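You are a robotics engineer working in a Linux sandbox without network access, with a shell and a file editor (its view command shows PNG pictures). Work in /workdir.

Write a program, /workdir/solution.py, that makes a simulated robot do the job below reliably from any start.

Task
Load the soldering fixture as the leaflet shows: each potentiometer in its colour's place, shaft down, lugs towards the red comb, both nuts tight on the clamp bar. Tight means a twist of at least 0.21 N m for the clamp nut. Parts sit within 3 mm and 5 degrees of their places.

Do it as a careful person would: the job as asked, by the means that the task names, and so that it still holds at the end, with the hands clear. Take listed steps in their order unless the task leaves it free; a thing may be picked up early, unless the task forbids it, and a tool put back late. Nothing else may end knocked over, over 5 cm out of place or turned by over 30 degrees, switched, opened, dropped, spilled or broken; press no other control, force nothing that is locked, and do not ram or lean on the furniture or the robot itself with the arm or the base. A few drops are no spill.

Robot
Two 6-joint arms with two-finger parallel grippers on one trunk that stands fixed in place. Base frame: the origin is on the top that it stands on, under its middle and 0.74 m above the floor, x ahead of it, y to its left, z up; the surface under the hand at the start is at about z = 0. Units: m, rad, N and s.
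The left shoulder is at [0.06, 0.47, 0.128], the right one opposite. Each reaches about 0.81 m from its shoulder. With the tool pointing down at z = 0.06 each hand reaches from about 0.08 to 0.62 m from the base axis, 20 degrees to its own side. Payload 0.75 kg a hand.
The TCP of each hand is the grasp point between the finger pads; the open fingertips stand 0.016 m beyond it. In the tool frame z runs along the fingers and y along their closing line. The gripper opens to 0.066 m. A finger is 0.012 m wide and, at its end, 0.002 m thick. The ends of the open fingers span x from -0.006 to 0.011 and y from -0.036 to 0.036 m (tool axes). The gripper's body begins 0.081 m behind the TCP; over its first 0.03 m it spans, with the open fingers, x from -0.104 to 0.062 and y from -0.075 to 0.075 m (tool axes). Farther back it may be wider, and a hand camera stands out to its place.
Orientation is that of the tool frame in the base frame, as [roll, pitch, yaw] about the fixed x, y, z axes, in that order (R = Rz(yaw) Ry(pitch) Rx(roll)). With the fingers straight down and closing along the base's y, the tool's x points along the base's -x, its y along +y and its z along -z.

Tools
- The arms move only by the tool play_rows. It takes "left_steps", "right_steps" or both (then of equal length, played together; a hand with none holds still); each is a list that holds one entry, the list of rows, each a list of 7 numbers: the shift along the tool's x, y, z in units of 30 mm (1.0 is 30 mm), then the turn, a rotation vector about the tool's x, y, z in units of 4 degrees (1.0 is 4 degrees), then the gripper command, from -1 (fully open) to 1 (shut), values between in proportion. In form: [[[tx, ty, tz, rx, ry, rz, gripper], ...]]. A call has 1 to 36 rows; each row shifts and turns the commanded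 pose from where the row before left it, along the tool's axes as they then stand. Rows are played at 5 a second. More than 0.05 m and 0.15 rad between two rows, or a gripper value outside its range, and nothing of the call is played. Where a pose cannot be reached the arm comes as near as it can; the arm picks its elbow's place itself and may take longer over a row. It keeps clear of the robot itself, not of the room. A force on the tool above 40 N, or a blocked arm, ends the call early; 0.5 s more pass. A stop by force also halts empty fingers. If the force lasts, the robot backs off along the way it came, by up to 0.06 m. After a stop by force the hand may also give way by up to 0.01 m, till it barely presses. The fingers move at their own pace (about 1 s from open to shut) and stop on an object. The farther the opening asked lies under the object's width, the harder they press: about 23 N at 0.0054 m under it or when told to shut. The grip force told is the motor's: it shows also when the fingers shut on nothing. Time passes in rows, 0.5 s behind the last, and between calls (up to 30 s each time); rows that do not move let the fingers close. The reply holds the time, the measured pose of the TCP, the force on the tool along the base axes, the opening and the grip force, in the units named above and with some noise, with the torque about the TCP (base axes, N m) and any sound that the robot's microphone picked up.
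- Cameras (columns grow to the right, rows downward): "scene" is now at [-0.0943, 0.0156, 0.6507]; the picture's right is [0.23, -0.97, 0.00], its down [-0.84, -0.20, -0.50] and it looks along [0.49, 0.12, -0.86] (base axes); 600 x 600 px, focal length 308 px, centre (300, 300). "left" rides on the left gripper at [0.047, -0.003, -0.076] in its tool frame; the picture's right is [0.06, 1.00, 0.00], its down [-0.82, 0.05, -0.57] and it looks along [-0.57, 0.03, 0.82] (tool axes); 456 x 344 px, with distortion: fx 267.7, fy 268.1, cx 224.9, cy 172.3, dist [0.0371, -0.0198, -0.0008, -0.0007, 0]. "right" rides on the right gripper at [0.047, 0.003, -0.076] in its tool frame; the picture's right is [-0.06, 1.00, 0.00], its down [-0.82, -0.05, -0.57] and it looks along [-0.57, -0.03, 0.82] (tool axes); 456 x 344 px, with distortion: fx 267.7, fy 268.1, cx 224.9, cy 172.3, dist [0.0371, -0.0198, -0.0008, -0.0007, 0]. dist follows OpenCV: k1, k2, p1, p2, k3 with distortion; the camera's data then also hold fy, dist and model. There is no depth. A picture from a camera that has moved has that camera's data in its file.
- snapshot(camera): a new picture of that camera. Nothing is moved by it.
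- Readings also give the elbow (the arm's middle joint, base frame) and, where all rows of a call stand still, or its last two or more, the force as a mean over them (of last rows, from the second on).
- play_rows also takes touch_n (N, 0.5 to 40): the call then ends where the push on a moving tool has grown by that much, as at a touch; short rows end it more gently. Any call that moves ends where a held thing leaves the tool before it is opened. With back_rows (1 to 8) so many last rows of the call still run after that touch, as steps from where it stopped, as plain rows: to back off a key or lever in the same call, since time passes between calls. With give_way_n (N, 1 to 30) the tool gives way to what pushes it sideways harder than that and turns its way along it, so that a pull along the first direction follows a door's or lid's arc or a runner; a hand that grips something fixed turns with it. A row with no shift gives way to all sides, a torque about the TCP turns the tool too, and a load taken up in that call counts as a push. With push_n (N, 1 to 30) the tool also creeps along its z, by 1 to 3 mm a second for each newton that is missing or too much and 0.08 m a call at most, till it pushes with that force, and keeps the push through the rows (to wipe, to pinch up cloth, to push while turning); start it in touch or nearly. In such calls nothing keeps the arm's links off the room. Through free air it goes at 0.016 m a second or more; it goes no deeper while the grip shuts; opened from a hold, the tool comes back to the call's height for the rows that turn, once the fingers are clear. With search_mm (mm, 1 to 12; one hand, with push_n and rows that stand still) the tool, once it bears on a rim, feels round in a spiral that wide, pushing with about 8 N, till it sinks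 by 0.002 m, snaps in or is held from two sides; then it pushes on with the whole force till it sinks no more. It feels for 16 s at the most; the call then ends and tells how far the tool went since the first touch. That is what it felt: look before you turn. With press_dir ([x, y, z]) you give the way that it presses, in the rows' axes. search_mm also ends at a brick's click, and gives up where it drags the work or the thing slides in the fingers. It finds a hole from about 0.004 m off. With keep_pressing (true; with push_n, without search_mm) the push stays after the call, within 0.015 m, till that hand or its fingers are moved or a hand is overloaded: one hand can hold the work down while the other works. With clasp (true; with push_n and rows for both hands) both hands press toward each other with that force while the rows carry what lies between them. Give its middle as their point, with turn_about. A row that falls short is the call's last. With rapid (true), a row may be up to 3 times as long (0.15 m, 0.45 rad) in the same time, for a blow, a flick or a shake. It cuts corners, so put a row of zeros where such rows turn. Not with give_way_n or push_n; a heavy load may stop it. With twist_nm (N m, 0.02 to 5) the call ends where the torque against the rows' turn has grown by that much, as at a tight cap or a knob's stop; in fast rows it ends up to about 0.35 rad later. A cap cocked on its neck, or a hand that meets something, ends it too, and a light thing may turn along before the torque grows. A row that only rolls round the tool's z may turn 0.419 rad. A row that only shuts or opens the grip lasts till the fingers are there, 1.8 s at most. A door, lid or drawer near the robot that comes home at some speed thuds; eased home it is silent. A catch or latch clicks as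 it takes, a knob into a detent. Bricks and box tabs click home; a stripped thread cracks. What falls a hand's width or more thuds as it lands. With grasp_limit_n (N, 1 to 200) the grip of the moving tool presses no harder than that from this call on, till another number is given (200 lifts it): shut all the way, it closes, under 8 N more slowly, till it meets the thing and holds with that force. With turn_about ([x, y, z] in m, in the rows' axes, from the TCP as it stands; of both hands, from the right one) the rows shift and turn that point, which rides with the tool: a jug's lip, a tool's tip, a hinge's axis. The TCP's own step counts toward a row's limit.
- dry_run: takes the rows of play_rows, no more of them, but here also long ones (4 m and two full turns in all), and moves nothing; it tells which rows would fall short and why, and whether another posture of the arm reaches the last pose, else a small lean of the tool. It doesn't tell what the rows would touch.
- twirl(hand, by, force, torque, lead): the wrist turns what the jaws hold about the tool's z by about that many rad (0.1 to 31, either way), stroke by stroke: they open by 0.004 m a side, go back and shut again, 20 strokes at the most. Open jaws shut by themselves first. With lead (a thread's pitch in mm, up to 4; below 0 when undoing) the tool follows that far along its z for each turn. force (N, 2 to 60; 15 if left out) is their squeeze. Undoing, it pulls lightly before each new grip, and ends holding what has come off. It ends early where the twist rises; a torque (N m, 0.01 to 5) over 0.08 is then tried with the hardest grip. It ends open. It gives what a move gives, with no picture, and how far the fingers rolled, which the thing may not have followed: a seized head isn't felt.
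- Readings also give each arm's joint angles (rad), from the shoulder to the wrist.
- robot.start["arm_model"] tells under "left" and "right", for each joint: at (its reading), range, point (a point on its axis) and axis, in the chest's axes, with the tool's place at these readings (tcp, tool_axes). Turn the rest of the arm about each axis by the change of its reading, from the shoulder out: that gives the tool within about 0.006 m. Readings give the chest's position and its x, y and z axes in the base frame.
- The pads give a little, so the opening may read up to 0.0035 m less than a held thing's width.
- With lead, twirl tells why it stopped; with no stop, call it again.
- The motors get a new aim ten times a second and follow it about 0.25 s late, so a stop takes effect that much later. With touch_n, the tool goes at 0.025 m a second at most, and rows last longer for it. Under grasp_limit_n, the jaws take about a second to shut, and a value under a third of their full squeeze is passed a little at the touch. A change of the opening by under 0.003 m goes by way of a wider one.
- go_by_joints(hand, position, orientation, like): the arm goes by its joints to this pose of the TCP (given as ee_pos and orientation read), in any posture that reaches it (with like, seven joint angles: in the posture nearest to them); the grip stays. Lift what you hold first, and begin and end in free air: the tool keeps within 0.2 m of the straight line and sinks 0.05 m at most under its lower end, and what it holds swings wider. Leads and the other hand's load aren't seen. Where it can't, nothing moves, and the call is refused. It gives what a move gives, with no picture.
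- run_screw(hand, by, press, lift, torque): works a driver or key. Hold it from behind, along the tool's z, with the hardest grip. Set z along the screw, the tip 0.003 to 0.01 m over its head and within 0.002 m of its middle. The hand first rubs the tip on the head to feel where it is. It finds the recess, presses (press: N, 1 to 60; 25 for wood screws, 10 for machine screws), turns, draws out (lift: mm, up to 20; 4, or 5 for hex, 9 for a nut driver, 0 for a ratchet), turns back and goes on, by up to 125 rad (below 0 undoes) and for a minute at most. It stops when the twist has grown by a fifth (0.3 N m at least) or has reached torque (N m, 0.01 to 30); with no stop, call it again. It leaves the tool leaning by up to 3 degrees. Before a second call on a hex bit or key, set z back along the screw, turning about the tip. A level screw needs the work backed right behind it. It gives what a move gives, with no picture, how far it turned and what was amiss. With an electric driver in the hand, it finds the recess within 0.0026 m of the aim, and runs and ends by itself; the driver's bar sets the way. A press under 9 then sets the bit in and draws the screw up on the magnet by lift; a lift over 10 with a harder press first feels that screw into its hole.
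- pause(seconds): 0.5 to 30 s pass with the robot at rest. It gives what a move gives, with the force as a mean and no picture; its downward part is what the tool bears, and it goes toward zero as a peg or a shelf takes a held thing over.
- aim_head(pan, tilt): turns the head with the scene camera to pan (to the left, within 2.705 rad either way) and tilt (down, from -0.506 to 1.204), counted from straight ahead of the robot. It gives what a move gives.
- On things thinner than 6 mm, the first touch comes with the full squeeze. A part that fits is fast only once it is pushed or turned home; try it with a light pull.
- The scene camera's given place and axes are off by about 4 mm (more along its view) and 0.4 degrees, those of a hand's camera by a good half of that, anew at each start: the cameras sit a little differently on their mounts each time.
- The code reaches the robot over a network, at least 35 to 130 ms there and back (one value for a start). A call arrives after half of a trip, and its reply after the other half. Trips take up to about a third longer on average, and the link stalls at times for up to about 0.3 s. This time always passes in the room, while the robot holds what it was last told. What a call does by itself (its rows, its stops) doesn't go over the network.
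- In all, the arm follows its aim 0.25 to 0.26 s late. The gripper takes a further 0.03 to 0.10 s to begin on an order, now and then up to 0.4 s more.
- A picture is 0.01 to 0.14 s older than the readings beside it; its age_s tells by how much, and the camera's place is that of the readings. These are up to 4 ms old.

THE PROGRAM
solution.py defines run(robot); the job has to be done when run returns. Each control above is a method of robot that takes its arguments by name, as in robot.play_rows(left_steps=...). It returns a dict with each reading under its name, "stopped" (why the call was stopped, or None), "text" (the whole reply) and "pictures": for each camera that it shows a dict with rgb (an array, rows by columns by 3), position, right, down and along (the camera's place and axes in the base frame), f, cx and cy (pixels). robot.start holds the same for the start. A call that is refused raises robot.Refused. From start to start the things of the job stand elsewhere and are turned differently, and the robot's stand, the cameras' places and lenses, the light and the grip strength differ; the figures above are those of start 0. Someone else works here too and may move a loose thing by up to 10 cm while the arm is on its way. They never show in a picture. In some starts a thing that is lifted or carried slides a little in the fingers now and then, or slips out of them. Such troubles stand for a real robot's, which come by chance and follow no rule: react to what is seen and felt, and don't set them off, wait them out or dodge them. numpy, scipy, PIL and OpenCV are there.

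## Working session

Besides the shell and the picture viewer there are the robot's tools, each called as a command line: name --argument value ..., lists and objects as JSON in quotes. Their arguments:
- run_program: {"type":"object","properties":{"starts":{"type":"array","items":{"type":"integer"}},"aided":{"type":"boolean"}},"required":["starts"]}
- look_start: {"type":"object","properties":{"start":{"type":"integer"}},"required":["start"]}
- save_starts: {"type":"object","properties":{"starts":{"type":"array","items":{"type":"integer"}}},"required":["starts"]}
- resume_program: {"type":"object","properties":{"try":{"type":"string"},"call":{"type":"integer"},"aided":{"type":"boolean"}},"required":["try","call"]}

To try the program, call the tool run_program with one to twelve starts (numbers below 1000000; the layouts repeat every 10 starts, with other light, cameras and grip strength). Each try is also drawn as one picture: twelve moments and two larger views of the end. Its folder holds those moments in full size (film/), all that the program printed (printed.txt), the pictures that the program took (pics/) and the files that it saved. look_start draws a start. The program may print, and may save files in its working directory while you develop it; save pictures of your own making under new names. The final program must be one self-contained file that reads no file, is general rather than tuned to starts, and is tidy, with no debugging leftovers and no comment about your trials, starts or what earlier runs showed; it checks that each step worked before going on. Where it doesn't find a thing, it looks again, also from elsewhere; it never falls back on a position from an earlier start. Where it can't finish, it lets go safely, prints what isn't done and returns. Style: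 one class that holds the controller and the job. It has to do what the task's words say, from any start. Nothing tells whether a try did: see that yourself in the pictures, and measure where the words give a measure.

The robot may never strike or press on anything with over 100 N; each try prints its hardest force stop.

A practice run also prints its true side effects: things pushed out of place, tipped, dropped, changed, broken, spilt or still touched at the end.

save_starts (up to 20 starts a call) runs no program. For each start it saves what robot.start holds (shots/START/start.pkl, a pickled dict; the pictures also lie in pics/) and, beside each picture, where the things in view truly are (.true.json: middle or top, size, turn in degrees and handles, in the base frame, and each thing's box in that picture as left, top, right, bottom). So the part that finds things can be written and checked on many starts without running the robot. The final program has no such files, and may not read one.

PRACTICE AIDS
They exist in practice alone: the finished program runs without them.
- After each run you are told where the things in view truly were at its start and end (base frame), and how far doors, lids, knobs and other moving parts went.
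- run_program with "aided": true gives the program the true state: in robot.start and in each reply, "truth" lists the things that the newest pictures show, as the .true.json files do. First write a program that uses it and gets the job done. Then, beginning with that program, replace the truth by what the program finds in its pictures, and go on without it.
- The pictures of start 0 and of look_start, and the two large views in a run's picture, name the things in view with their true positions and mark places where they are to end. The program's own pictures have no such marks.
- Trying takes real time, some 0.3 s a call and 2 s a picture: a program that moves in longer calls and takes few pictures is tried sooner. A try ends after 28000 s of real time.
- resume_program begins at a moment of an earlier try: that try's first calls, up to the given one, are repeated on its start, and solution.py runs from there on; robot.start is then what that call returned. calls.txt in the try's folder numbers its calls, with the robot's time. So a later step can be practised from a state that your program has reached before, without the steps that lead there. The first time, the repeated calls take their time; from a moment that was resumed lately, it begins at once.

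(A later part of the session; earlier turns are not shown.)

```bash
cd /workdir && cat src/35_plan.py
```

```text
    # ------------------------------------------------------------------ keeping clear

    def reach(self, hand, pose):
        """Joint angles for this tool pose, or None if there are none that work well."""
        q = self.joints_for(hand, pose)
        return q if q is not None and np.all((self.POSTURES[:, 0] < q) & (q < self.POSTURES[:, 1])) else None

    def radius(self, hand, pose):
        return np.linalg.norm((pose[:3, 3] - self.arms[hand].shoulder)[:2])

    def whim(self, pose):
        """A cost for tool poses like those of this step's setbacks, and a random one, so that another way gets tried."""
        alike = sum(np.linalg.norm((pose - other)[:2, 3]) < 0.04 and np.sum(pose[:3, :3] * other[:3, :3]) > 2.87
                    for other in self.setbacks)
        return 2 * alike + self.random.random() * min(len(self.setbacks), 4)

    def load_of(self, hand):
        return next((name for name, thing in self.things.items() if thing.hand == hand), None)

    def scenery(self):
        """(pose, bulk) of the walls, of what stands along them, and of the leaflet with the space behind it."""
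        bench, leaflet = (self.pose(name) if name in self.things else shift(z=-2) for name in ("plate", "leaflet"))
        return [(bench, self.WALLS_BULK), (bench, self.CLUTTER_BULK), (leaflet, self.LEAFLET_BULK)]

    def room(self, hand, skip=()):
        """What this arm must not meet: the walls alone, and everything."""
        scenery = self.scenery()
        return merged(scenery[:1]), merged(scenery + self.bodies([hand, self.load_of(hand), "leaflet", *skip]))

    def gaps(self, hand, q, room, opening, load=None):
        """How clear the arm's links and the hand with its load are of the room, and how high the hand is."""
        upper_arm, forearm, gripper = self.arm_bodies(hand, q, opening)
        carried = [gripper] + ([(gripper[0] @ self.local_pose(load), self.shapes[self.things[load].kind])] if load else [])
        foot, spread = (*self.arms[hand].shoulder[:2], 0.022), (opening - 0.04) / 2
        shy = np.linalg.norm(apply(gripper[0], self.KEEP_OFF[:, :3]) - foot, axis=1) - self.KEEP_OFF[:, 3] - max(spread, 0)
        return np.array([min(distance(*upper_arm, room[0]), distance(*forearm, room[1]), *shy),
                         min(distance(*body, room[1]) for body in carried),
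                         min(apply(pose, body.cloud)[:, 2].min() for pose, body in carried)])

    def rows_between(self, hand, start, goal):
        """How many rows a move by the joints takes."""
        step = inverse(self.links(hand, start)[-1]) @ self.links(hand, goal)[-1]
        return max(np.linalg.norm(step[:3, 3]) / 0.04, np.linalg.norm(turn_of(step)) / 0.125, np.abs(goal - start).max() / 0.135)

    def waypoints(self, hand, start, goal, scatter):
        """Places to pass through: above both ends, farther in and out, in the open between them, and scattered about these."""
        found = []
        for q, out, up in product((start, goal), (0, 0.05, 0.12, -0.06, -0.14), (0.025, 0.07, 0.15)):
            found.append(self.reach(hand, shift(out * np.cos(q[0]), out * np.sin(q[0]), up) @ self.tool(hand, q)))
        for share, radius, height in product((0, 0.5, 1), (0.3, 0.42), (0.15, 0.27)):
            base = start[0] + share * (goal[0] - start[0])
            place = (*self.arms[hand].shoulder[:2] + radius * np.array([np.cos(base), np.sin(base)]), height)
            if (q := self.reach(hand, tool_down(place, base))) is not None:
                found += [np.r_[q[:5], roll] for roll in {0: [start[5]], 1: [goal[5]]}.get(share, [start[5], goal[5]])]
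        farthest = max(LIFTING_REACH, self.radius(hand, self.tool(hand, goal)) + MM) if self.load_of(hand) == "nest" else np.inf
        found = [q for q in found if q is not None]
        if scatter:
            found += [np.clip(q + scatter * self.random.normal(size=6), *self.POSTURES.T) for q in found + [start, goal] * 8]
        return [q for q in found if self.radius(hand, self.tool(hand, q)) < farthest]

    def route(self, hand, goal, margin, scatter):
        """The quickest chain of joint moves to a goal that keeps a margin (less near its ends), or None."""
        start, opening, room, load = self.arms[hand].q, self.arms[hand].opening, self.room(hand), self.load_of(hand)
        ends = [(self.tool(hand, q)[:3, 3], self.gaps(hand, q, room, opening, load)) for q in (start, goal)]

        def clear(q):
            place = self.tool(hand, q)[:3, 3]
            need = np.min([gaps - MM + 12 * margin * np.linalg.norm(place - end) * np.array([0.3, 1, 3]) for end, gaps in ends]
                          + [(margin, margin, 0.036 + margin)], axis=0)
            return np.all(self.gaps(hand, q, room, opening, load) >= need)

        def passable(a, b):
            count = int(self.rows_between(hand, a, b) * 2.5) + 3
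            shares = sorted((np.arange(count) + 0.5) / count, key=lambda share: share * count * 0.618 % 1)
            return all(clear(a + (b - a) * share) for share in [0.03, 0.97, *shares])

        if passable(start, goal):
            return [start, goal]
        nodes = [start, goal, *filter(clear, self.waypoints(hand, start, goal, scatter))]
        costs = np.array([[self.rows_between(hand, a, b) + 3 for b in nodes] for a in nodes])
        costs[0, 1], passed = np.inf, set()
        while (before := dijkstra(costs, indices=0, return_predecessors=True)[1])[1] >= 0:
            chain = [1]
            while chain[0]:
                chain.insert(0, before[chain[0]])
            for edge in set(zip(chain, chain[1:])) - passed:
                if not passable(nodes[edge[0]], nodes[edge[1]]):
                    costs[edge] = costs[edge[::-1]] = np.inf
                    break
                passed.add(edge)
            else:
                return [nodes[index] for index in chain]
        return None

    def travel(self, hand, pose, opening=None):
        """Brings the tool to a pose by a clear way; an empty hand may narrow before that or widen after it."""
        arm, self.goal = self.arms[hand], pose
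        if not arm.aim_known:
            self.regain_aim(hand)
        if opening and opening < arm.opening - 1.5 * MM:
            self.grip(hand, opening)
        goal = self.joints_for(hand, pose)
        chains = (self.route(hand, goal, margin * MM, scatter) for margin, scatter in ((18, 0), (9, 0.06), (4, 0.1), (4, 0.2)))
        if goal is None or not (chain := next(filter(None, chains), None)):
            raise RuntimeError(f"the {hand} arm has no clear way")
        care = 1.6 if self.load_of(hand) == "nest" else 1
        self.glide(hand, [a + (b - a) * share for a, b in zip(chain, chain[1:])
                          for share in ramp(max(care * self.rows_between(hand, a, b), 1.1))])
        if opening and opening > arm.opening + 1.5 * MM:
            self.grip(hand, opening)

    def park(self, hand):
        """Takes an arm to its side, out of the other's way and the head's view."""
        pose = tool_down((0.33, 0.42 * SIDE[hand], 0.28), 0)
        if np.abs(twist_of(inverse(self.tool(hand)) @ pose) / in_units([40, 40, 40, 20, 20, 20])).max() > 1:
            self.travel(hand, pose)

    def park_both(self):
        for hand in ("right", "left"):
            self.park(hand)
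```

```bash
cd /workdir && cat src/50_handle.py
```

```text
    # ------------------------------------------------------------------ choosing how to move a part

    @staticmethod
    def other(hand):
        return "right" if hand == "left" else "left"

    def wide(self, name):
        """The opening with which the fingers pass a part's sides."""
        return (WIDTH[self.things[name].kind] + 11) * MM

    def strain(self, hand, tool, opening, room, rise=0.028):
        """The cost of coming down to a tool pose with the fingers this far open; infinite if that cannot be done."""
        least, gaps = np.array([5, 1, 2] if len(self.setbacks) < 2 else [0, -2, 1]) * MM, np.inf
        if lean_of(tool) > 56 * DEG or abs(tool[2, 1]) > 0.6:
            return np.inf
        for height in (0, rise):
            q = self.reach(hand, shift(z=height) @ tool)
            if q is None or np.any((gaps := np.minimum(gaps, self.gaps(hand, q, room, opening))) <= least):
                return np.inf
        tight, stretched = np.maximum(1 - gaps / (0.018, 0.005, 0.003), 0) @ (4, 5, 2), max(0.9 - q[2], 0) * 5
        return (lean_of(tool) / 0.4) ** 2 + tight + stretched + 0.1 * abs(q[5]) + self.whim(tool)

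    def holds(self, hand, name, pose, among, room, rise=0.028):
        """The cost of each grasp with which a hand can come down on a part at this pose."""
        ways = grasps(self.things[name].kind)
        costs = {k: self.strain(hand, pose @ ways[k].pose, self.wide(name), room, rise) + ways[k].cost for k in among}
        return {k: cost for k, cost in costs.items() if cost < np.inf}

    def pull(self, hand, name, room):
        """The shortest free way over the table that brings a part to where this arm can lift it, or None."""
        pose, body = self.pose(name), self.shapes[self.things[name].kind]
        if name != "nest" or self.radius(hand, pose) < LIFTING_REACH:
            return np.zeros(3)
        least = min(distance(pose, body, room[1]) - MM, 0.012)
        for length, angle in product(np.arange(0.02, 0.21, 0.02), np.arange(0, 360, 15) * DEG):
            way = length * np.array([np.cos(angle), np.sin(angle), 0])
            if self.radius(hand, shift(*way) @ pose) < LIFTING_REACH - 0.01 and all(
                    distance(shift(*share * way) @ pose, body, room[1]) > least for share in np.arange(1, 0, -0.008 / length)):
                return way
        return None

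    def takes(self, name, rooms):
        """For each hand the cost of each grasp that takes a part up; none for a hand that has farther to pull it."""
        among = range(len(grasps(self.things[name].kind)))
        found = {hand: self.holds(hand, name, self.pose(name), among, rooms[hand]) for hand in SIDE}
        ways = {hand: self.pull(hand, name, rooms[hand]) for hand in SIDE if found[hand]}
        lengths = {hand: np.linalg.norm(way) for hand, way in ways.items() if way is not None}
        return {hand: found[hand] if lengths.get(hand) == min(lengths.values(), default=0) else {} for hand in SIDE}

    def elbow_room(self, skip, height):
        """A function that tells how far points on the table are from all that stands higher than this."""
        cell, corner, free = 4 * MM, np.array([-0.3, -0.6]), np.ones((320, 300), np.uint8)
        for pose, body in self.bodies([*SIDE, *skip]) + self.scenery():
            for corners in (apply(pose, box(*spans.T)) for spans in body.boxes):
                if corners[:, 2].min() < 0.05 and corners[:, 2].max() > height:
                    cv2.fillConvexPoly(free, cv2.convexHull(np.int32((corners[:, :2] - corner) / cell)), 0)
        gaps = cv2.distanceTransform(free, cv2.DIST_L2, 5).T * cell
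        return lambda points: gaps[tuple(np.int32((points[..., :2] - corner) / cell).T)].T

    def spots(self, name, hand, skip=()):
        """Free poses on the table that this hand and the left one reach, the better ones first."""
        kind, room = self.things[name].kind, self.elbow_room([name, *skip], 0)
        places = np.array([(x, y, 0) for x, y in product(np.arange(0.05, 0.55, 0.012), np.arange(-0.25, 0.5, 0.012))])
        places = places[self.on_bench(places, 40)]
        radii = np.array([np.linalg.norm((places - self.arms[each].shoulder)[:, :2], axis=1) for each in ("left", hand)])
        strain = np.maximum(np.abs(radii - 0.42) - 0.11, 0).sum(axis=0) / 0.03
        if kind not in BARS:
            strain += np.maximum(0.15 - self.elbow_room([name], 0.07)(places), 0) / 0.03
            strain += (hand == "left") * np.maximum(0.2 - places[:, 1], 0) / 0.06
        if kind == "nest":
            spare = np.minimum(LIFTING_REACH - radii[0], LOWERING_REACH - radii[1])
            strain = np.where(spare > 0, np.maximum(0.05 - spare, 0) / 0.015, np.inf)
        turns, options = [np.eye(4)], []
        if kind in COLOURS:
            toppling = [spin(x=-115 * DEG)] * int(self.pose(name)[2, 2] < -0.5)
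            turns = [turn @ shift(*-BODY) for turn in pot_rests()[:-1] + toppling]
        rests = [shift(z=-self.lowest(kind, turn)) @ turn for turn in turns]
        for rest, yaw in product(rests, np.arange(0, 360, 10 if kind in BARS else 45) * DEG):
            outline = apply(spin(z=yaw) @ rest, self.shapes[kind].cloud[::5])
            gap = room(places[:, None] + outline).min(axis=1)
            cost = np.where(gap > 0.012, strain + np.maximum((0.03 if kind in BARS else 0.06) - gap, 0) / 0.01, np.inf)
            cost += self.random.random(len(cost))
            options += [(cost[k], shift(*places[k]) @ spin(z=yaw) @ rest) for k in np.argsort(cost)[:3] if cost[k] < np.inf]
        return [pose for _, pose in sorted(options, key=lambda option: option[0])]

    def plan(self, name, step, skip=()):
        """The next move of a part, or None: hand, grasp, and its seat or a spot on the table from which it gets on."""
        kind = self.things[name].kind
        ways = grasps(kind)
        rooms = {hand: self.room(hand, [name, *SIDE, *skip]) for hand in SIDE}
        takes = self.takes(name, rooms)
        steep = [k for k, way in enumerate(ways) if lean_of(way.pose) < step.lean * DEG + 0.01 and not way.cornerwise]
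        seats = [(2 * cost + self.awkwardness(step, seat @ ways[k].pose), k, seat) for seat in step.seats
                 for k, cost in self.holds("left", name, self.pose(step.base) @ seat, steep, rooms["left"], step.rise + 0.012).items()]
        direct = [(cost + takes["left"][k], k, seat) for cost, k, seat in seats if k in takes["left"]]
        if direct:
            _, k, seat = min(direct, key=lambda option: option[0])
            return SimpleNamespace(hand="left", grasp=ways[k], seat=seat, spot=None)
        stages = [{k: cost for cost, k, _ in sorted(seats, key=lambda option: -option[0])}]
        if kind in COLOURS:
            best = min((lean_of(ways[k].pose) for k in (*takes["left"], *takes["right"])), default=0)
            stages += [{k: 0 for k, way in enumerate(ways) if lean_of(way.pose) < best - gain * DEG} for gain in (55, 15, -180)]
        return next(filter(None, (self.stopover(name, takes, wanted, rooms, skip) for wanted in stages if seats)), None)

    def blocker(self, name, step):
        """A loose part that leaves no way for this one, or None."""
        ends = np.array([self.pose(name), self.pose(step.base) @ step.seats[0]])[:, :3, 3]
        skip = sorted(set(self.loose(*WIDTH)) - {name}, key=lambda each: np.linalg.norm(ends - self.pose(each)[:3, 3], axis=1).min())
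        if not self.plan(name, step, skip):
            return None
        return next((other for count, other in enumerate(skip, 1) if self.plan(name, step, skip[:count])), None)

    def stopover(self, name, takes, wanted, rooms, skip=()):
        """The best move of a part to a spot on the table, or None."""
        options = [option for hand in SIDE if takes[hand]
                   for option in islice(self.stopovers(name, hand, takes[hand], wanted, rooms, skip), 10)]
        if not options:
            return None
        _, hand, k, spot = min(options, key=lambda option: option[0])
        return SimpleNamespace(hand=hand, grasp=grasps(self.things[name].kind)[k], seat=None, spot=spot)

    def stopovers(self, name, hand, takes, wanted, rooms, skip):
        """Spots where a hand can leave a part so that the left one gets a wanted grasp: cost, hand, grasp, spot."""
        ways = grasps(self.things[name].kind)
        for rank, spot in enumerate(self.spots(name, hand, skip)):
            onward = [k for k in wanted if lean_of(spot @ ways[k].pose) < 56 * DEG]
            if onward and (puts := self.holds(hand, name, spot, takes, rooms[hand])):
                if again := self.holds("left", name, spot, onward, rooms["left"]):
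                    k = min(puts, key=lambda k: puts[k] + takes[k])
                    later = min(again[j] + wanted[j] for j in again) - 1.5 * np.log(len(again))
                    yield puts[k] + takes[k] + later + 0.03 * rank, hand, k, spot

    @staticmethod
    def awkwardness(step, tool):
        """The camera best looks to the left: the other hand watches a bar's right end, and a nut gets a whole stroke."""
        return 4 * (1 - tool[0, 0]) if step.kind == "nut" else 2.0 * (step.kind in BARS and tool[0, 0] < 0)

    # ------------------------------------------------------------------ taking and leaving a part

    def confirm(self, hand, name):
        """Checks from just above that a part still lies where it was, and refines that."""
        kind = self.things[name].kind
        self.loosen(name, in_units([0.4, 0.4, 0.2, 0.2, 0.2, 0.3]))
        views = [self.view(camera) for camera in ([hand, "scene"] if kind in BARS else [hand])]
        if self.look(views, name).get(name, 0) < 0.62:
            self.things[name].examined = False
            raise RuntimeError(f"the {kind} part has been moved")

    def shut_on(self, hand, kind, cornerwise=False):
        self.grip(hand, 0)
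        if not -4.5 < self.arms[hand].opening / MM - WIDTH[kind] < (7 if cornerwise else 1.5):
            raise RuntimeError(f"the fingers did not shut on the {kind} part")

    def pick(self, hand, name, grasp):
        """Takes a part and lifts it a little."""
        kind = self.things[name].kind
        self.park(self.other(hand))
        self.travel(hand, shift(z=0.028) @ self.pose(name) @ grasp.pose, self.wide(name))
        self.confirm(hand, name)
        key, pose = inverse(grasp.pose) @ grasp.pinch, self.pose(name)
        if (way := self.pull(hand, name, self.room(hand, [name]))) is None:
            raise RuntimeError(f"the {kind} part lies too far out")
        if np.linalg.norm((pose @ grasp.pinch - self.tool(hand) @ key)[:2, 3]) > 2.5 * MM:
            self.line(hand, shift(z=0.024) @ pose @ grasp.pose)
        self.line(hand, shift(z=1 * MM) @ pose @ grasp.pose)
        if (self.tool(hand) @ key - pose @ grasp.pinch)[2, 3] > 5 * MM:
            raise RuntimeError(f"the fingers met something above the {kind} part")
        if self.settle(hand, key, pose @ grasp.pinch, [0.5, 0.35, 0.5, 0.7, 0.7, 0.7]) > 4.5 * MM:
            raise RuntimeError(f"the fingers did not get round the {kind} part")
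        self.shut_on(hand, kind, grasp.cornerwise)
        pinch = inverse(self.tool(hand)) @ pose @ grasp.pinch
        squared = frame(pinch[:3, 3] * (1, 0, 1), (0, turn_of(pinch)[1], 0))
        self.put(name, kind, squared @ inverse(grasp.pinch), [0] * 6, hand)
        self.things[name].pinch = grasp.pinch
        self.loosen(name, in_units([0.7, 0.25, 0.5, 0.3, 0.8, 0.3]), grasp.pinch)
        if way.any():
            self.line(hand, shift(*way) @ self.tool(hand), 0.006, touching=True)
        threaded = kind not in COLOURS and self.on_fixture(name)
        self.line(hand, shift(z=max(0.028, threaded * ((STUD_TOP + 8) * MM - self.lowest(kind, pose)))) @ self.tool(hand))

    def carrying(self, name, pose):
        """The tool pose at which a held part has this pose."""
        return pose @ inverse(self.local_pose(name))

    def check_load(self, name, cameras, swing=0.5):
        """Measures a held part, which may have slid or swung (degrees) in the fingers, and the things about it."""
        thing, views, held = self.things[name], [self.view(camera) for camera in cameras], self.local_pose(name)
        self.loosen(name, in_units([2 if thing.kind in BARS else 0.25, 0.05, 0.25, 0.05, swing, 0.05]), thing.pinch)
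        match = self.look(views, name).get(name, 0)
        change = twist_of(inverse(held @ thing.pinch) @ self.local_pose(name) @ thing.pinch) / in_units([1.2] * 3 + [2.5] * 3)
        if match < 0.75 or (thing.kind in COLOURS and np.abs(change).max() > 1):
            before = self.belief()
            self.loosen(name, in_units([5, 0.3, 4, 0.5, 6, 0.5]), thing.pinch)
            if (wider := self.fit(views, [name], [name]).get(name, 0)) < match + (0.08 if match < 0.75 else -0.02):
                self.come_back(before)
            if max(match, wider) < self.MATCH:
                raise RuntimeError(f"the {thing.kind} part has shifted in the fingers")

    def release(self, name, pose):
        """Lets go of a part that rests at this pose and lifts the hand off it."""
        hand, kind = self.things[name].hand, self.things[name].kind
        self.grip(hand, self.wide(name))
        self.put(name, kind, pose, [1.5, 1.5, 0.2, 0.2, 0.2, 1])
        self.line(hand, shift(z=0.028) @ self.tool(hand))

    def lower(self, name, pose):
        """Sets a held part down on what bears it at this pose. Returns how far above that it stays."""
        hand = self.things[name].hand
        for beyond in (1.2, 3, 5):
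            self.line(hand, self.carrying(name, shift(z=-beyond * MM) @ pose), 0.005, touching=True)
            height = (self.pose(name) - pose)[2, 3]
            if height < 0.6 * MM or self.arms[hand].push > self.TOUCH:
                break
        return height

    def put_down(self, name, spot):
        """Sets a held part on the table."""
        hand, kind = self.things[name].hand, self.things[name].kind
        self.travel(hand, self.carrying(name, shift(z=0.03) @ spot))
        self.check_load(name, [hand, "scene"] if kind in BARS else [hand])
        self.line(hand, self.carrying(name, shift(z=5 * MM) @ spot))
        self.settle(hand, self.local_pose(name), shift(z=4 * MM) @ spot, [3, 3, 2, 0.7, 0.7, 0.7])
        if self.lower(name, spot) > 4 * MM:
            raise RuntimeError(f"the {kind} part met something on its way down")
        self.release(name, shift(*(self.pose(name) - spot)[:2, 3]) @ spot)

    def move_aside(self, name):
        """Takes a loose part that is in the way to a free spot."""
        if name in self.unexamined():
            self.examine(name)
        rooms = {hand: self.room(hand, [name, *SIDE]) for hand in SIDE}
        any_way = dict.fromkeys(range(len(grasps(self.things[name].kind))), 0)
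        if not (move := self.stopover(name, self.takes(name, rooms), any_way, rooms)):
            return self.grab(name)
        self.pick(move.hand, name, move.grasp)
        self.put_down(name, move.spot)

    def grab(self, name):
        """Sets aside a potentiometer that no exact grasp reaches, taken in any way that the fingers get round it."""
        kind, pose, options = self.things[name].kind, self.pose(name), []
        if kind not in COLOURS:
            raise RuntimeError(f"no hand can move the {kind} part")
        for hand, (middle, opening) in product(SIDE, ((BODY, 0.028), (BODY, 0.04), ((0, -0.005, 0.018), 0.05))):
            room, place = self.room(hand, SIDE), (*apply(pose, middle)[:2], apply(pose, BODY)[2] + 2.5 * MM)
            for heading, lean, tilt in product(range(0, 360, 15), range(-50, 51, 10), range(-30, 31, 15)):
                tool = tool_down(place, heading * DEG, lean * DEG) @ spin(x=tilt * DEG) @ shift(-2.6 * MM, 0, -12.5 * MM)
                options.append((self.strain(hand, tool, opening, room) + 100 * opening + abs(tilt) / 10, hand, tool, opening))
        cost, hand, tool, opening = min(options, key=lambda option: option[0])
        if cost == np.inf:
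            raise RuntimeError(f"no hand can get at a {kind} potentiometer")
        self.park(self.other(hand))
        self.travel(hand, shift(z=0.028) @ tool, opening)
        self.line(hand, tool, 0.008)
        self.settle(hand, np.eye(4), tool, [1, 1, 0.7, 2, 2, 2])
        self.grip(hand, 0)
        self.put(name, kind, inverse(self.tool(hand)) @ pose, [0] * 6, hand)
        self.recover()

    def set_aside(self, name):
        """Gets rid of a held part whose pose in the fingers is in doubt: feels it down onto a free spot, else where it is."""
        hand, kind = self.things[name].hand, self.things[name].kind
        self.lift(hand, max((0.1 if name in BARS else 0.078) - self.pose(name)[2, 3], 5 * MM))
        room, opening = self.room(hand), max(self.wide(name), self.arms[hand].opening + 0.011)

        def clear(tool):
            joints = [self.reach(hand, shift(z=height) @ tool) for height in (0, 0.03)]
            return all(q is not None and np.all(self.gaps(hand, q, room, opening) > (0.01, 0.005, 0.001)) for q in joints)

        tools = sorted((self.carrying(name, spot) for spot in self.spots(name, hand)), key=lambda tool: lean_of(tool) > 45 * DEG)
        for tool in islice(filter(clear, tools), 3):
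            with suppress(RuntimeError):
                self.travel(hand, shift(z=0.03) @ tool)
                break
        start = self.tool(hand)
        for depth in np.arange(0.004, self.lowest(kind, self.pose(name)) + 0.004, 0.004):
            if self.arms[hand].push < self.TOUCH:
                self.line(hand, shift(z=-depth) @ start, 0.005, touching=True)
        self.grip(hand, opening)
        self.forget(name)

    # ------------------------------------------------------------------ fitting a part

    def insert(self, name, step, seat):
        """Brings a held part over its pins or hole, dips it till it goes in and, but for a nut, lowers it to its seat."""
        cameras, tolerance = ["left"], [0.3, 0.3, 1.2, 0.7, 0.7, 0.7]

        def at(height, aside=(0, 0)):
            return shift(*aside, step.rise + height * MM) @ self.pose(step.base) @ seat

        self.travel("left", self.carrying(name, at(14)))
        if step.kind in BARS:
            cameras, tolerance = ["left", "right", "scene"], [0.3, 0.3, 1.2, 0.6, 0.25, 0.12]
            end = apply(at(0), (STUD_X * MM * seat[0, 0], 0, 0))
            self.face("right", end, 0.17, range(30, 151, 15), (30, 20, 40, 50), [name, "plate", "nest", "comb"])
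        self.check_load(name, cameras)
        for attempt in range(9):
            aside = attempt // 3 * 0.8 * MM * np.array([np.cos(2.4 * attempt), np.sin(2.4 * attempt)])
            self.line("left", self.carrying(name, at(5, aside)), 0.005)
            self.check_load(name, cameras, swing=2.5 if attempt else 0.5)
            self.settle("left", self.local_pose(name), at(2.5, aside), tolerance)
            dip = 4 if step.kind == "nut" else 6 if step.kind in BARS else 5
            self.line("left", self.carrying(name, at(-dip, aside)), 0.003, touching=True)
            if self.went_in(name, at(0), cameras) and (step.kind == "nut" or self.lower(name, self.pose(step.base) @ seat) < 6 * MM):
                return
            self.line("left", self.carrying(name, at(10)), 0.005, touching=True)
        raise RuntimeError(f"{step.label} did not go in")

    def went_in(self, name, entry, cameras):
        """Whether a dipped part has entered: a nut its thread, a potentiometer its hole, a bar both its pins."""
        miss = (self.pose(name) - entry)[:3, 3] / MM
        if self.things[name].kind == "nut":
            return np.hypot(*miss[:2]) < 1.6 and self.catch_thread()
        if name in BARS and miss[2] < -2.6:
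            self.check_load(name, cameras, swing=1.5)
            return apply(inverse(entry) @ self.pose(name), np.outer(ENDS, (STUD_X, 0, 0)) * MM)[:, 2].max() < -2.2 * MM
        return miss[2] < -2.6 and self.arms["left"].push < 1.2 * self.TOUCH

    def sits(self, name, step, seat):
        """Whether a part is on a step's seat, as far as is known."""
        error = twist_of(inverse(self.pose(step.base) @ seat) @ self.pose(name))
        return np.all(np.abs(error) < in_units([2, 2, 2.2, 4, 4, 4.3]))

    def note_seated(self, name, step, seat):
        """Notes a part as on a step's seat, within the play that it has there."""
        spread = [0.5, 0.5, 1, 1.5, 1.5, 2] if step.kind in COLOURS else [0.4, 0.4, 0.5, 0.5, 0.15, 0.2]
        self.put(name, step.kind, self.pose(step.base) @ seat, spread)
        self.things[name].seated = self.things[name].examined = True
        step.part, step.seat = name, seat

    def unseat(self, step):
        """Notes that a step's part has to be looked at and loaded again."""
        self.things[step.part].seated = self.things[step.part].examined = step.done = False
        step.part = None

    def seat(self, name, step, seat):
        """Lets go of a part on its seat and checks how it sits."""
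        self.release(name, self.pose(step.base) @ seat)
        self.note_seated(name, step, seat)
        if self.look([self.view("left")], name).get(name, 0) < self.MATCH or not self.sits(name, step, seat):
            self.unseat(step)
            raise RuntimeError(f"{step.label} does not sit right")

    # ------------------------------------------------------------------ the nuts

    def catch_thread(self):
        """Gives a nut that is pressed on its stud a first stroke, and tries it with a light pull."""
        before = self.arms["left"].aim[5]
        self.roll("left", self.STROKE / 2)
        pressed = self.tool("left")
        self.line("left", shift(z=4.5 * MM) @ pressed, 0.003, touching=True)
        caught = (self.tool("left") - pressed)[2, 3] < 2 * MM or self.arms["left"].push < -2.5 * self.TOUCH
        if not caught:
            self.lift("left", 4 * MM)
            self.roll("left", before)
        return caught

    def note_nut(self, name, step, height):
        """Notes a nut as standing on its stud, this far above the clamp bar."""
        step.part, step.seat = name, step.seats[0]
        self.put(name, "nut", self.pose(step.base) @ step.seat @ shift(z=height), [0.4, 0.4, 1, 0.3, 0.3, 0.05])
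        self.things[name].seated = True

    def start_nut(self, name, step):
        """Notes a nut as having had its first stroke."""
        step.turned = self.STROKE
        self.note_nut(name, step, step.rise - 0.002)

    def drop_nut(self, step):
        """Notes that a nut is not on its stud after all."""
        self.forget(step.part)
        step.part = None
        for each in self.todo:
            each.done &= each is not step and each.kind != "twist"

    def nut_height(self, step):
        return (inverse(self.pose(step.base) @ step.seat) @ self.pose(step.part))[2, 3]

    def round_nut(self, step, above=0.0, heading=None):
        """The tool pose with the fingers round a nut on its stud, by default rolled as they are."""
        x, y = -self.tool("left")[:2, 0]
        centre = apply(self.pose(step.base) @ step.seat, (0, 0, self.nut_height(step) + 0.021 + above))
        return tool_down(centre, np.arctan2(y, x) if heading is None else heading)

    def visit_nut(self, step):
        """Brings the open fingers over a nut on its stud and checks that the camera sees it there."""
        self.park("right")
        self.travel("left", self.round_nut(step, 0.028, -90 * DEG), self.wide(step.part))
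        self.note_nut(step.part, step, self.nut_height(step))
        if self.look([self.view("left")], step.part).get(step.part, 0) < self.MATCH:
            self.drop_nut(step)
            raise RuntimeError(f"{step.label} is not on its stud")

    def grip_nut(self, step, turn):
        """Rolls the open fingers back for a turn of so many rad, well above the clamp bar, and shuts them on the nut."""
        self.line("left", self.round_nut(step, 0.006))
        self.roll("left", -turn / 2)
        self.line("left", self.round_nut(step, 0.001), 0.005)
        if self.settle("left", np.eye(4), self.round_nut(step), [0.7, 0.7, 1.2, 1, 1, 10]) > 4 * MM:
            raise RuntimeError(f"the fingers did not get round {step.label}")
        self.shut_on("left", "nut")

    def run_down(self, step):
        """Spins a nut down, stroke by stroke, till it is a turn or two above the clamp bar."""
        while step.turned < 2 * np.pi * (step.rise - 0.0026) / PITCH:
            self.grip_nut(step, self.STROKE)
            step.turned += self.STROKE
            self.roll("left", self.STROKE / 2)
            self.grip("left", self.wide(step.part))
            self.note_nut(step.part, step, self.nut_height(step) - PITCH * self.STROKE / (2 * np.pi))
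        self.lift("left", 0.028)

    def feel_stroke(self):
        """Turns a gripped nut in small steps. True once the wrist feels it tight; where the nut pries the fingers
        apart, they pass on no more, and less twist will do."""
        arm = self.arms["left"]
        narrowest, most = arm.opening, 0
        for angle in np.arange(arm.aim[5] + 0.22, self.STROKE / 2, 0.22):
            self.roll("left", angle)
            narrowest, most = min(narrowest, arm.opening), max(most, arm.twist)
            pried = (arm.opening - narrowest) / MM
            if most > self.TORQUE * (0.7 if pried > 0.8 else 0.83 if pried > 0.2 else 1):
                return True
            if narrowest < (WIDTH["nut"] - 3.3) * MM:
                break
        return False

    def tighten(self, step):
        """Turns a nut that has been run down till it is tight on the clamp bar. Returns how far the wrist rolled."""
        self.visit_nut(step)
        self.note_nut(step.part, step, 0)
        for strokes in range(7):
            self.grip_nut(step, self.STROKE)
            tight = self.feel_stroke()
            self.grip("left", self.wide(step.part))
            if tight:
                return (strokes + 0.5) * self.STROKE + self.arms["left"].aim[5]
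        raise RuntimeError(f"{step.label} does not get tight")

    def tighten_both(self, nuts):
        """Tightens the nuts in turn till one stays as it is. The first tips the bar, so it is eased for the second."""
        self.tighten(nuts[0])
        self.grip_nut(nuts[0], -self.EASING)
        self.roll("left", -self.EASING / 2)
        self.grip("left", self.wide(nuts[0].part))
        for count in range(1, 8):
            self.lift("left", 0.028)
            if self.tighten(nuts[count % 2]) < 1.2 and count > 2:
                return self.lift("left", 0.028)
        raise RuntimeError("the nuts do not stay tight")
```

```bash
cd /workdir && cat t42.py; echo ------; cat t42b.py; echo -----; cat cpl.py; echo ----; cat build.py; echo ----; cat ed.py
```

```text
exec(open('cpl.py').read())
L=load('039_start42',227)
n='green 3'
L.put(n,'green',frame(np.array([196.61,558.24,0.11])*MM,(0,0,-36.91*DEG)),[0]*6);L.things[n].examined=True
print('arm',L.value('left')[:6]/DEG,L.value('left')[6:9]/MM, L.pose('plate')[:3,3])
room=L.room('left',[n,*SIDE])
out=[]
for k,g in enumerate(grasps('green')):
    tool=L.pose(n)@g.pose
    if lean_of(tool)>56*DEG: continue
    qs=[L.joints_for('left',shift(z=h)@tool) for h in (0,.028)]
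    if any(q is None for q in qs): continue
    post=min(min((q-L.POSTURES[:,0]).min(),(L.POSTURES[:,1]-q).min()) for q in qs)
    gaps=np.min([L.gaps('left',q,room,0.027) for q in qs],axis=0)*1e3
    out.append((min(post*100,*(gaps-[5,1,2])),k,post,gaps,qs[0],lean_of(tool)/DEG,g.cornerwise))
for o in sorted(out,key=lambda o:-o[0])[:12]: print(*o)
q=out[0][4]
for o in sorted(out,key=lambda o:-o[0])[:3]:
    q=o[4];up,fo,gr=L.arm_bodies('left',q,.027);rm=room
    foot=(*L.arms['left'].shoulder[:2],.022)
    print(o[1],distance(*up,rm[0])*1e3,distance(*fo,rm[1])*1e3,(np.linalg.norm(apply(gr[0],L.KEEP_OFF[:,:3])-foot,axis=1)-L.KEEP_OFF[:,3])*1e3)
print(L.arms['left'].shoulder, L.footing('left')[:3,3])
------
exec(open('cpl.py').read())
L=load('039_start42',227)
n='green 3'
L.put(n,'green',frame(np.array([196.61,558.24,0.11])*MM,(0,0,-36.91*DEG)),[0]*6);L.things[n].examined=True
pose=L.pose(n);hand='left';options=[]
for (middle, opening) in ((BODY, 0.028), (BODY, 0.04), ((0, -0.005, 0.018), 0.05)):
    room, place = L.room(hand, SIDE), (*apply(pose, middle)[:2], apply(pose, BODY)[2] + 2.5 * MM)
    for heading, lean, tilt in product(range(0, 360, 15), range(-50, 51, 10), range(-30, 31, 15)):
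        tool = tool_down(place, heading * DEG, lean * DEG) @ spin(x=tilt * DEG) @ shift(-2.6 * MM, 0, -12.5 * MM)
        c=L.strain(hand, tool, opening, room) + 100 * opening + abs(tilt) / 10
        if c<np.inf: options.append((round(c,2),opening,heading,lean,tilt,L.gaps(hand,L.reach(hand,tool),room,opening)*1e3))
for o in sorted(options,key=lambda o:o[0])[:25]: print(o)
-----
import pickle,sys,glob,numpy as np
from types import SimpleNamespace
src=''.join(open(f).read() for f in sorted(glob.glob('/workdir/src/[0-9]*.py')))
open('/workdir/built.py','w').write(src)
exec(compile(src,'/workdir/built.py','exec'))
np.set_printoptions(precision=2,suppress=True,linewidth=200)
def mm(T):
    t=twist_of(T);return ' '.join(f'{v:.1f}' for v in np.r_[t[:3]*1e3,t[3:]/DEG])
def load(run,cp):
    start,calls,d=pickle.load(open(glob.glob(f'/workdir/runs/{run}/cp_{cp}.pkl')[0],'rb'))
    L=FixtureLoader(SimpleNamespace(start=start));d.pop("tries",0);d.__setitem__("setbacks",[]) if isinstance(d["setbacks"],int) else 0;L.__dict__.update(d);return L
----
import sys,glob
s=''.join(open(f).read() for f in sorted(glob.glob('/workdir/src/[0-9]*.py')))
for f in sys.argv[1:]: s+='\n'+open(f).read()
compile(s,'s','exec');open('/workdir/solution.py','w').write(s)
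----
def sub(f,a,b,n=1):
    f='/workdir/src/'+f if '/' not in f else f
    s=open(f).read();assert a in s,(f,a);open(f,'w').write(s.replace(a,b) if n==0 else s.replace(a,b,n))

def cut(f,a,b,new):
    f='/workdir/src/'+f;s=open(f).read();i=s.index(a);j=s.index(b,i) if b else len(s);open(f,'w').write(s[:i]+new+s[j:])
```

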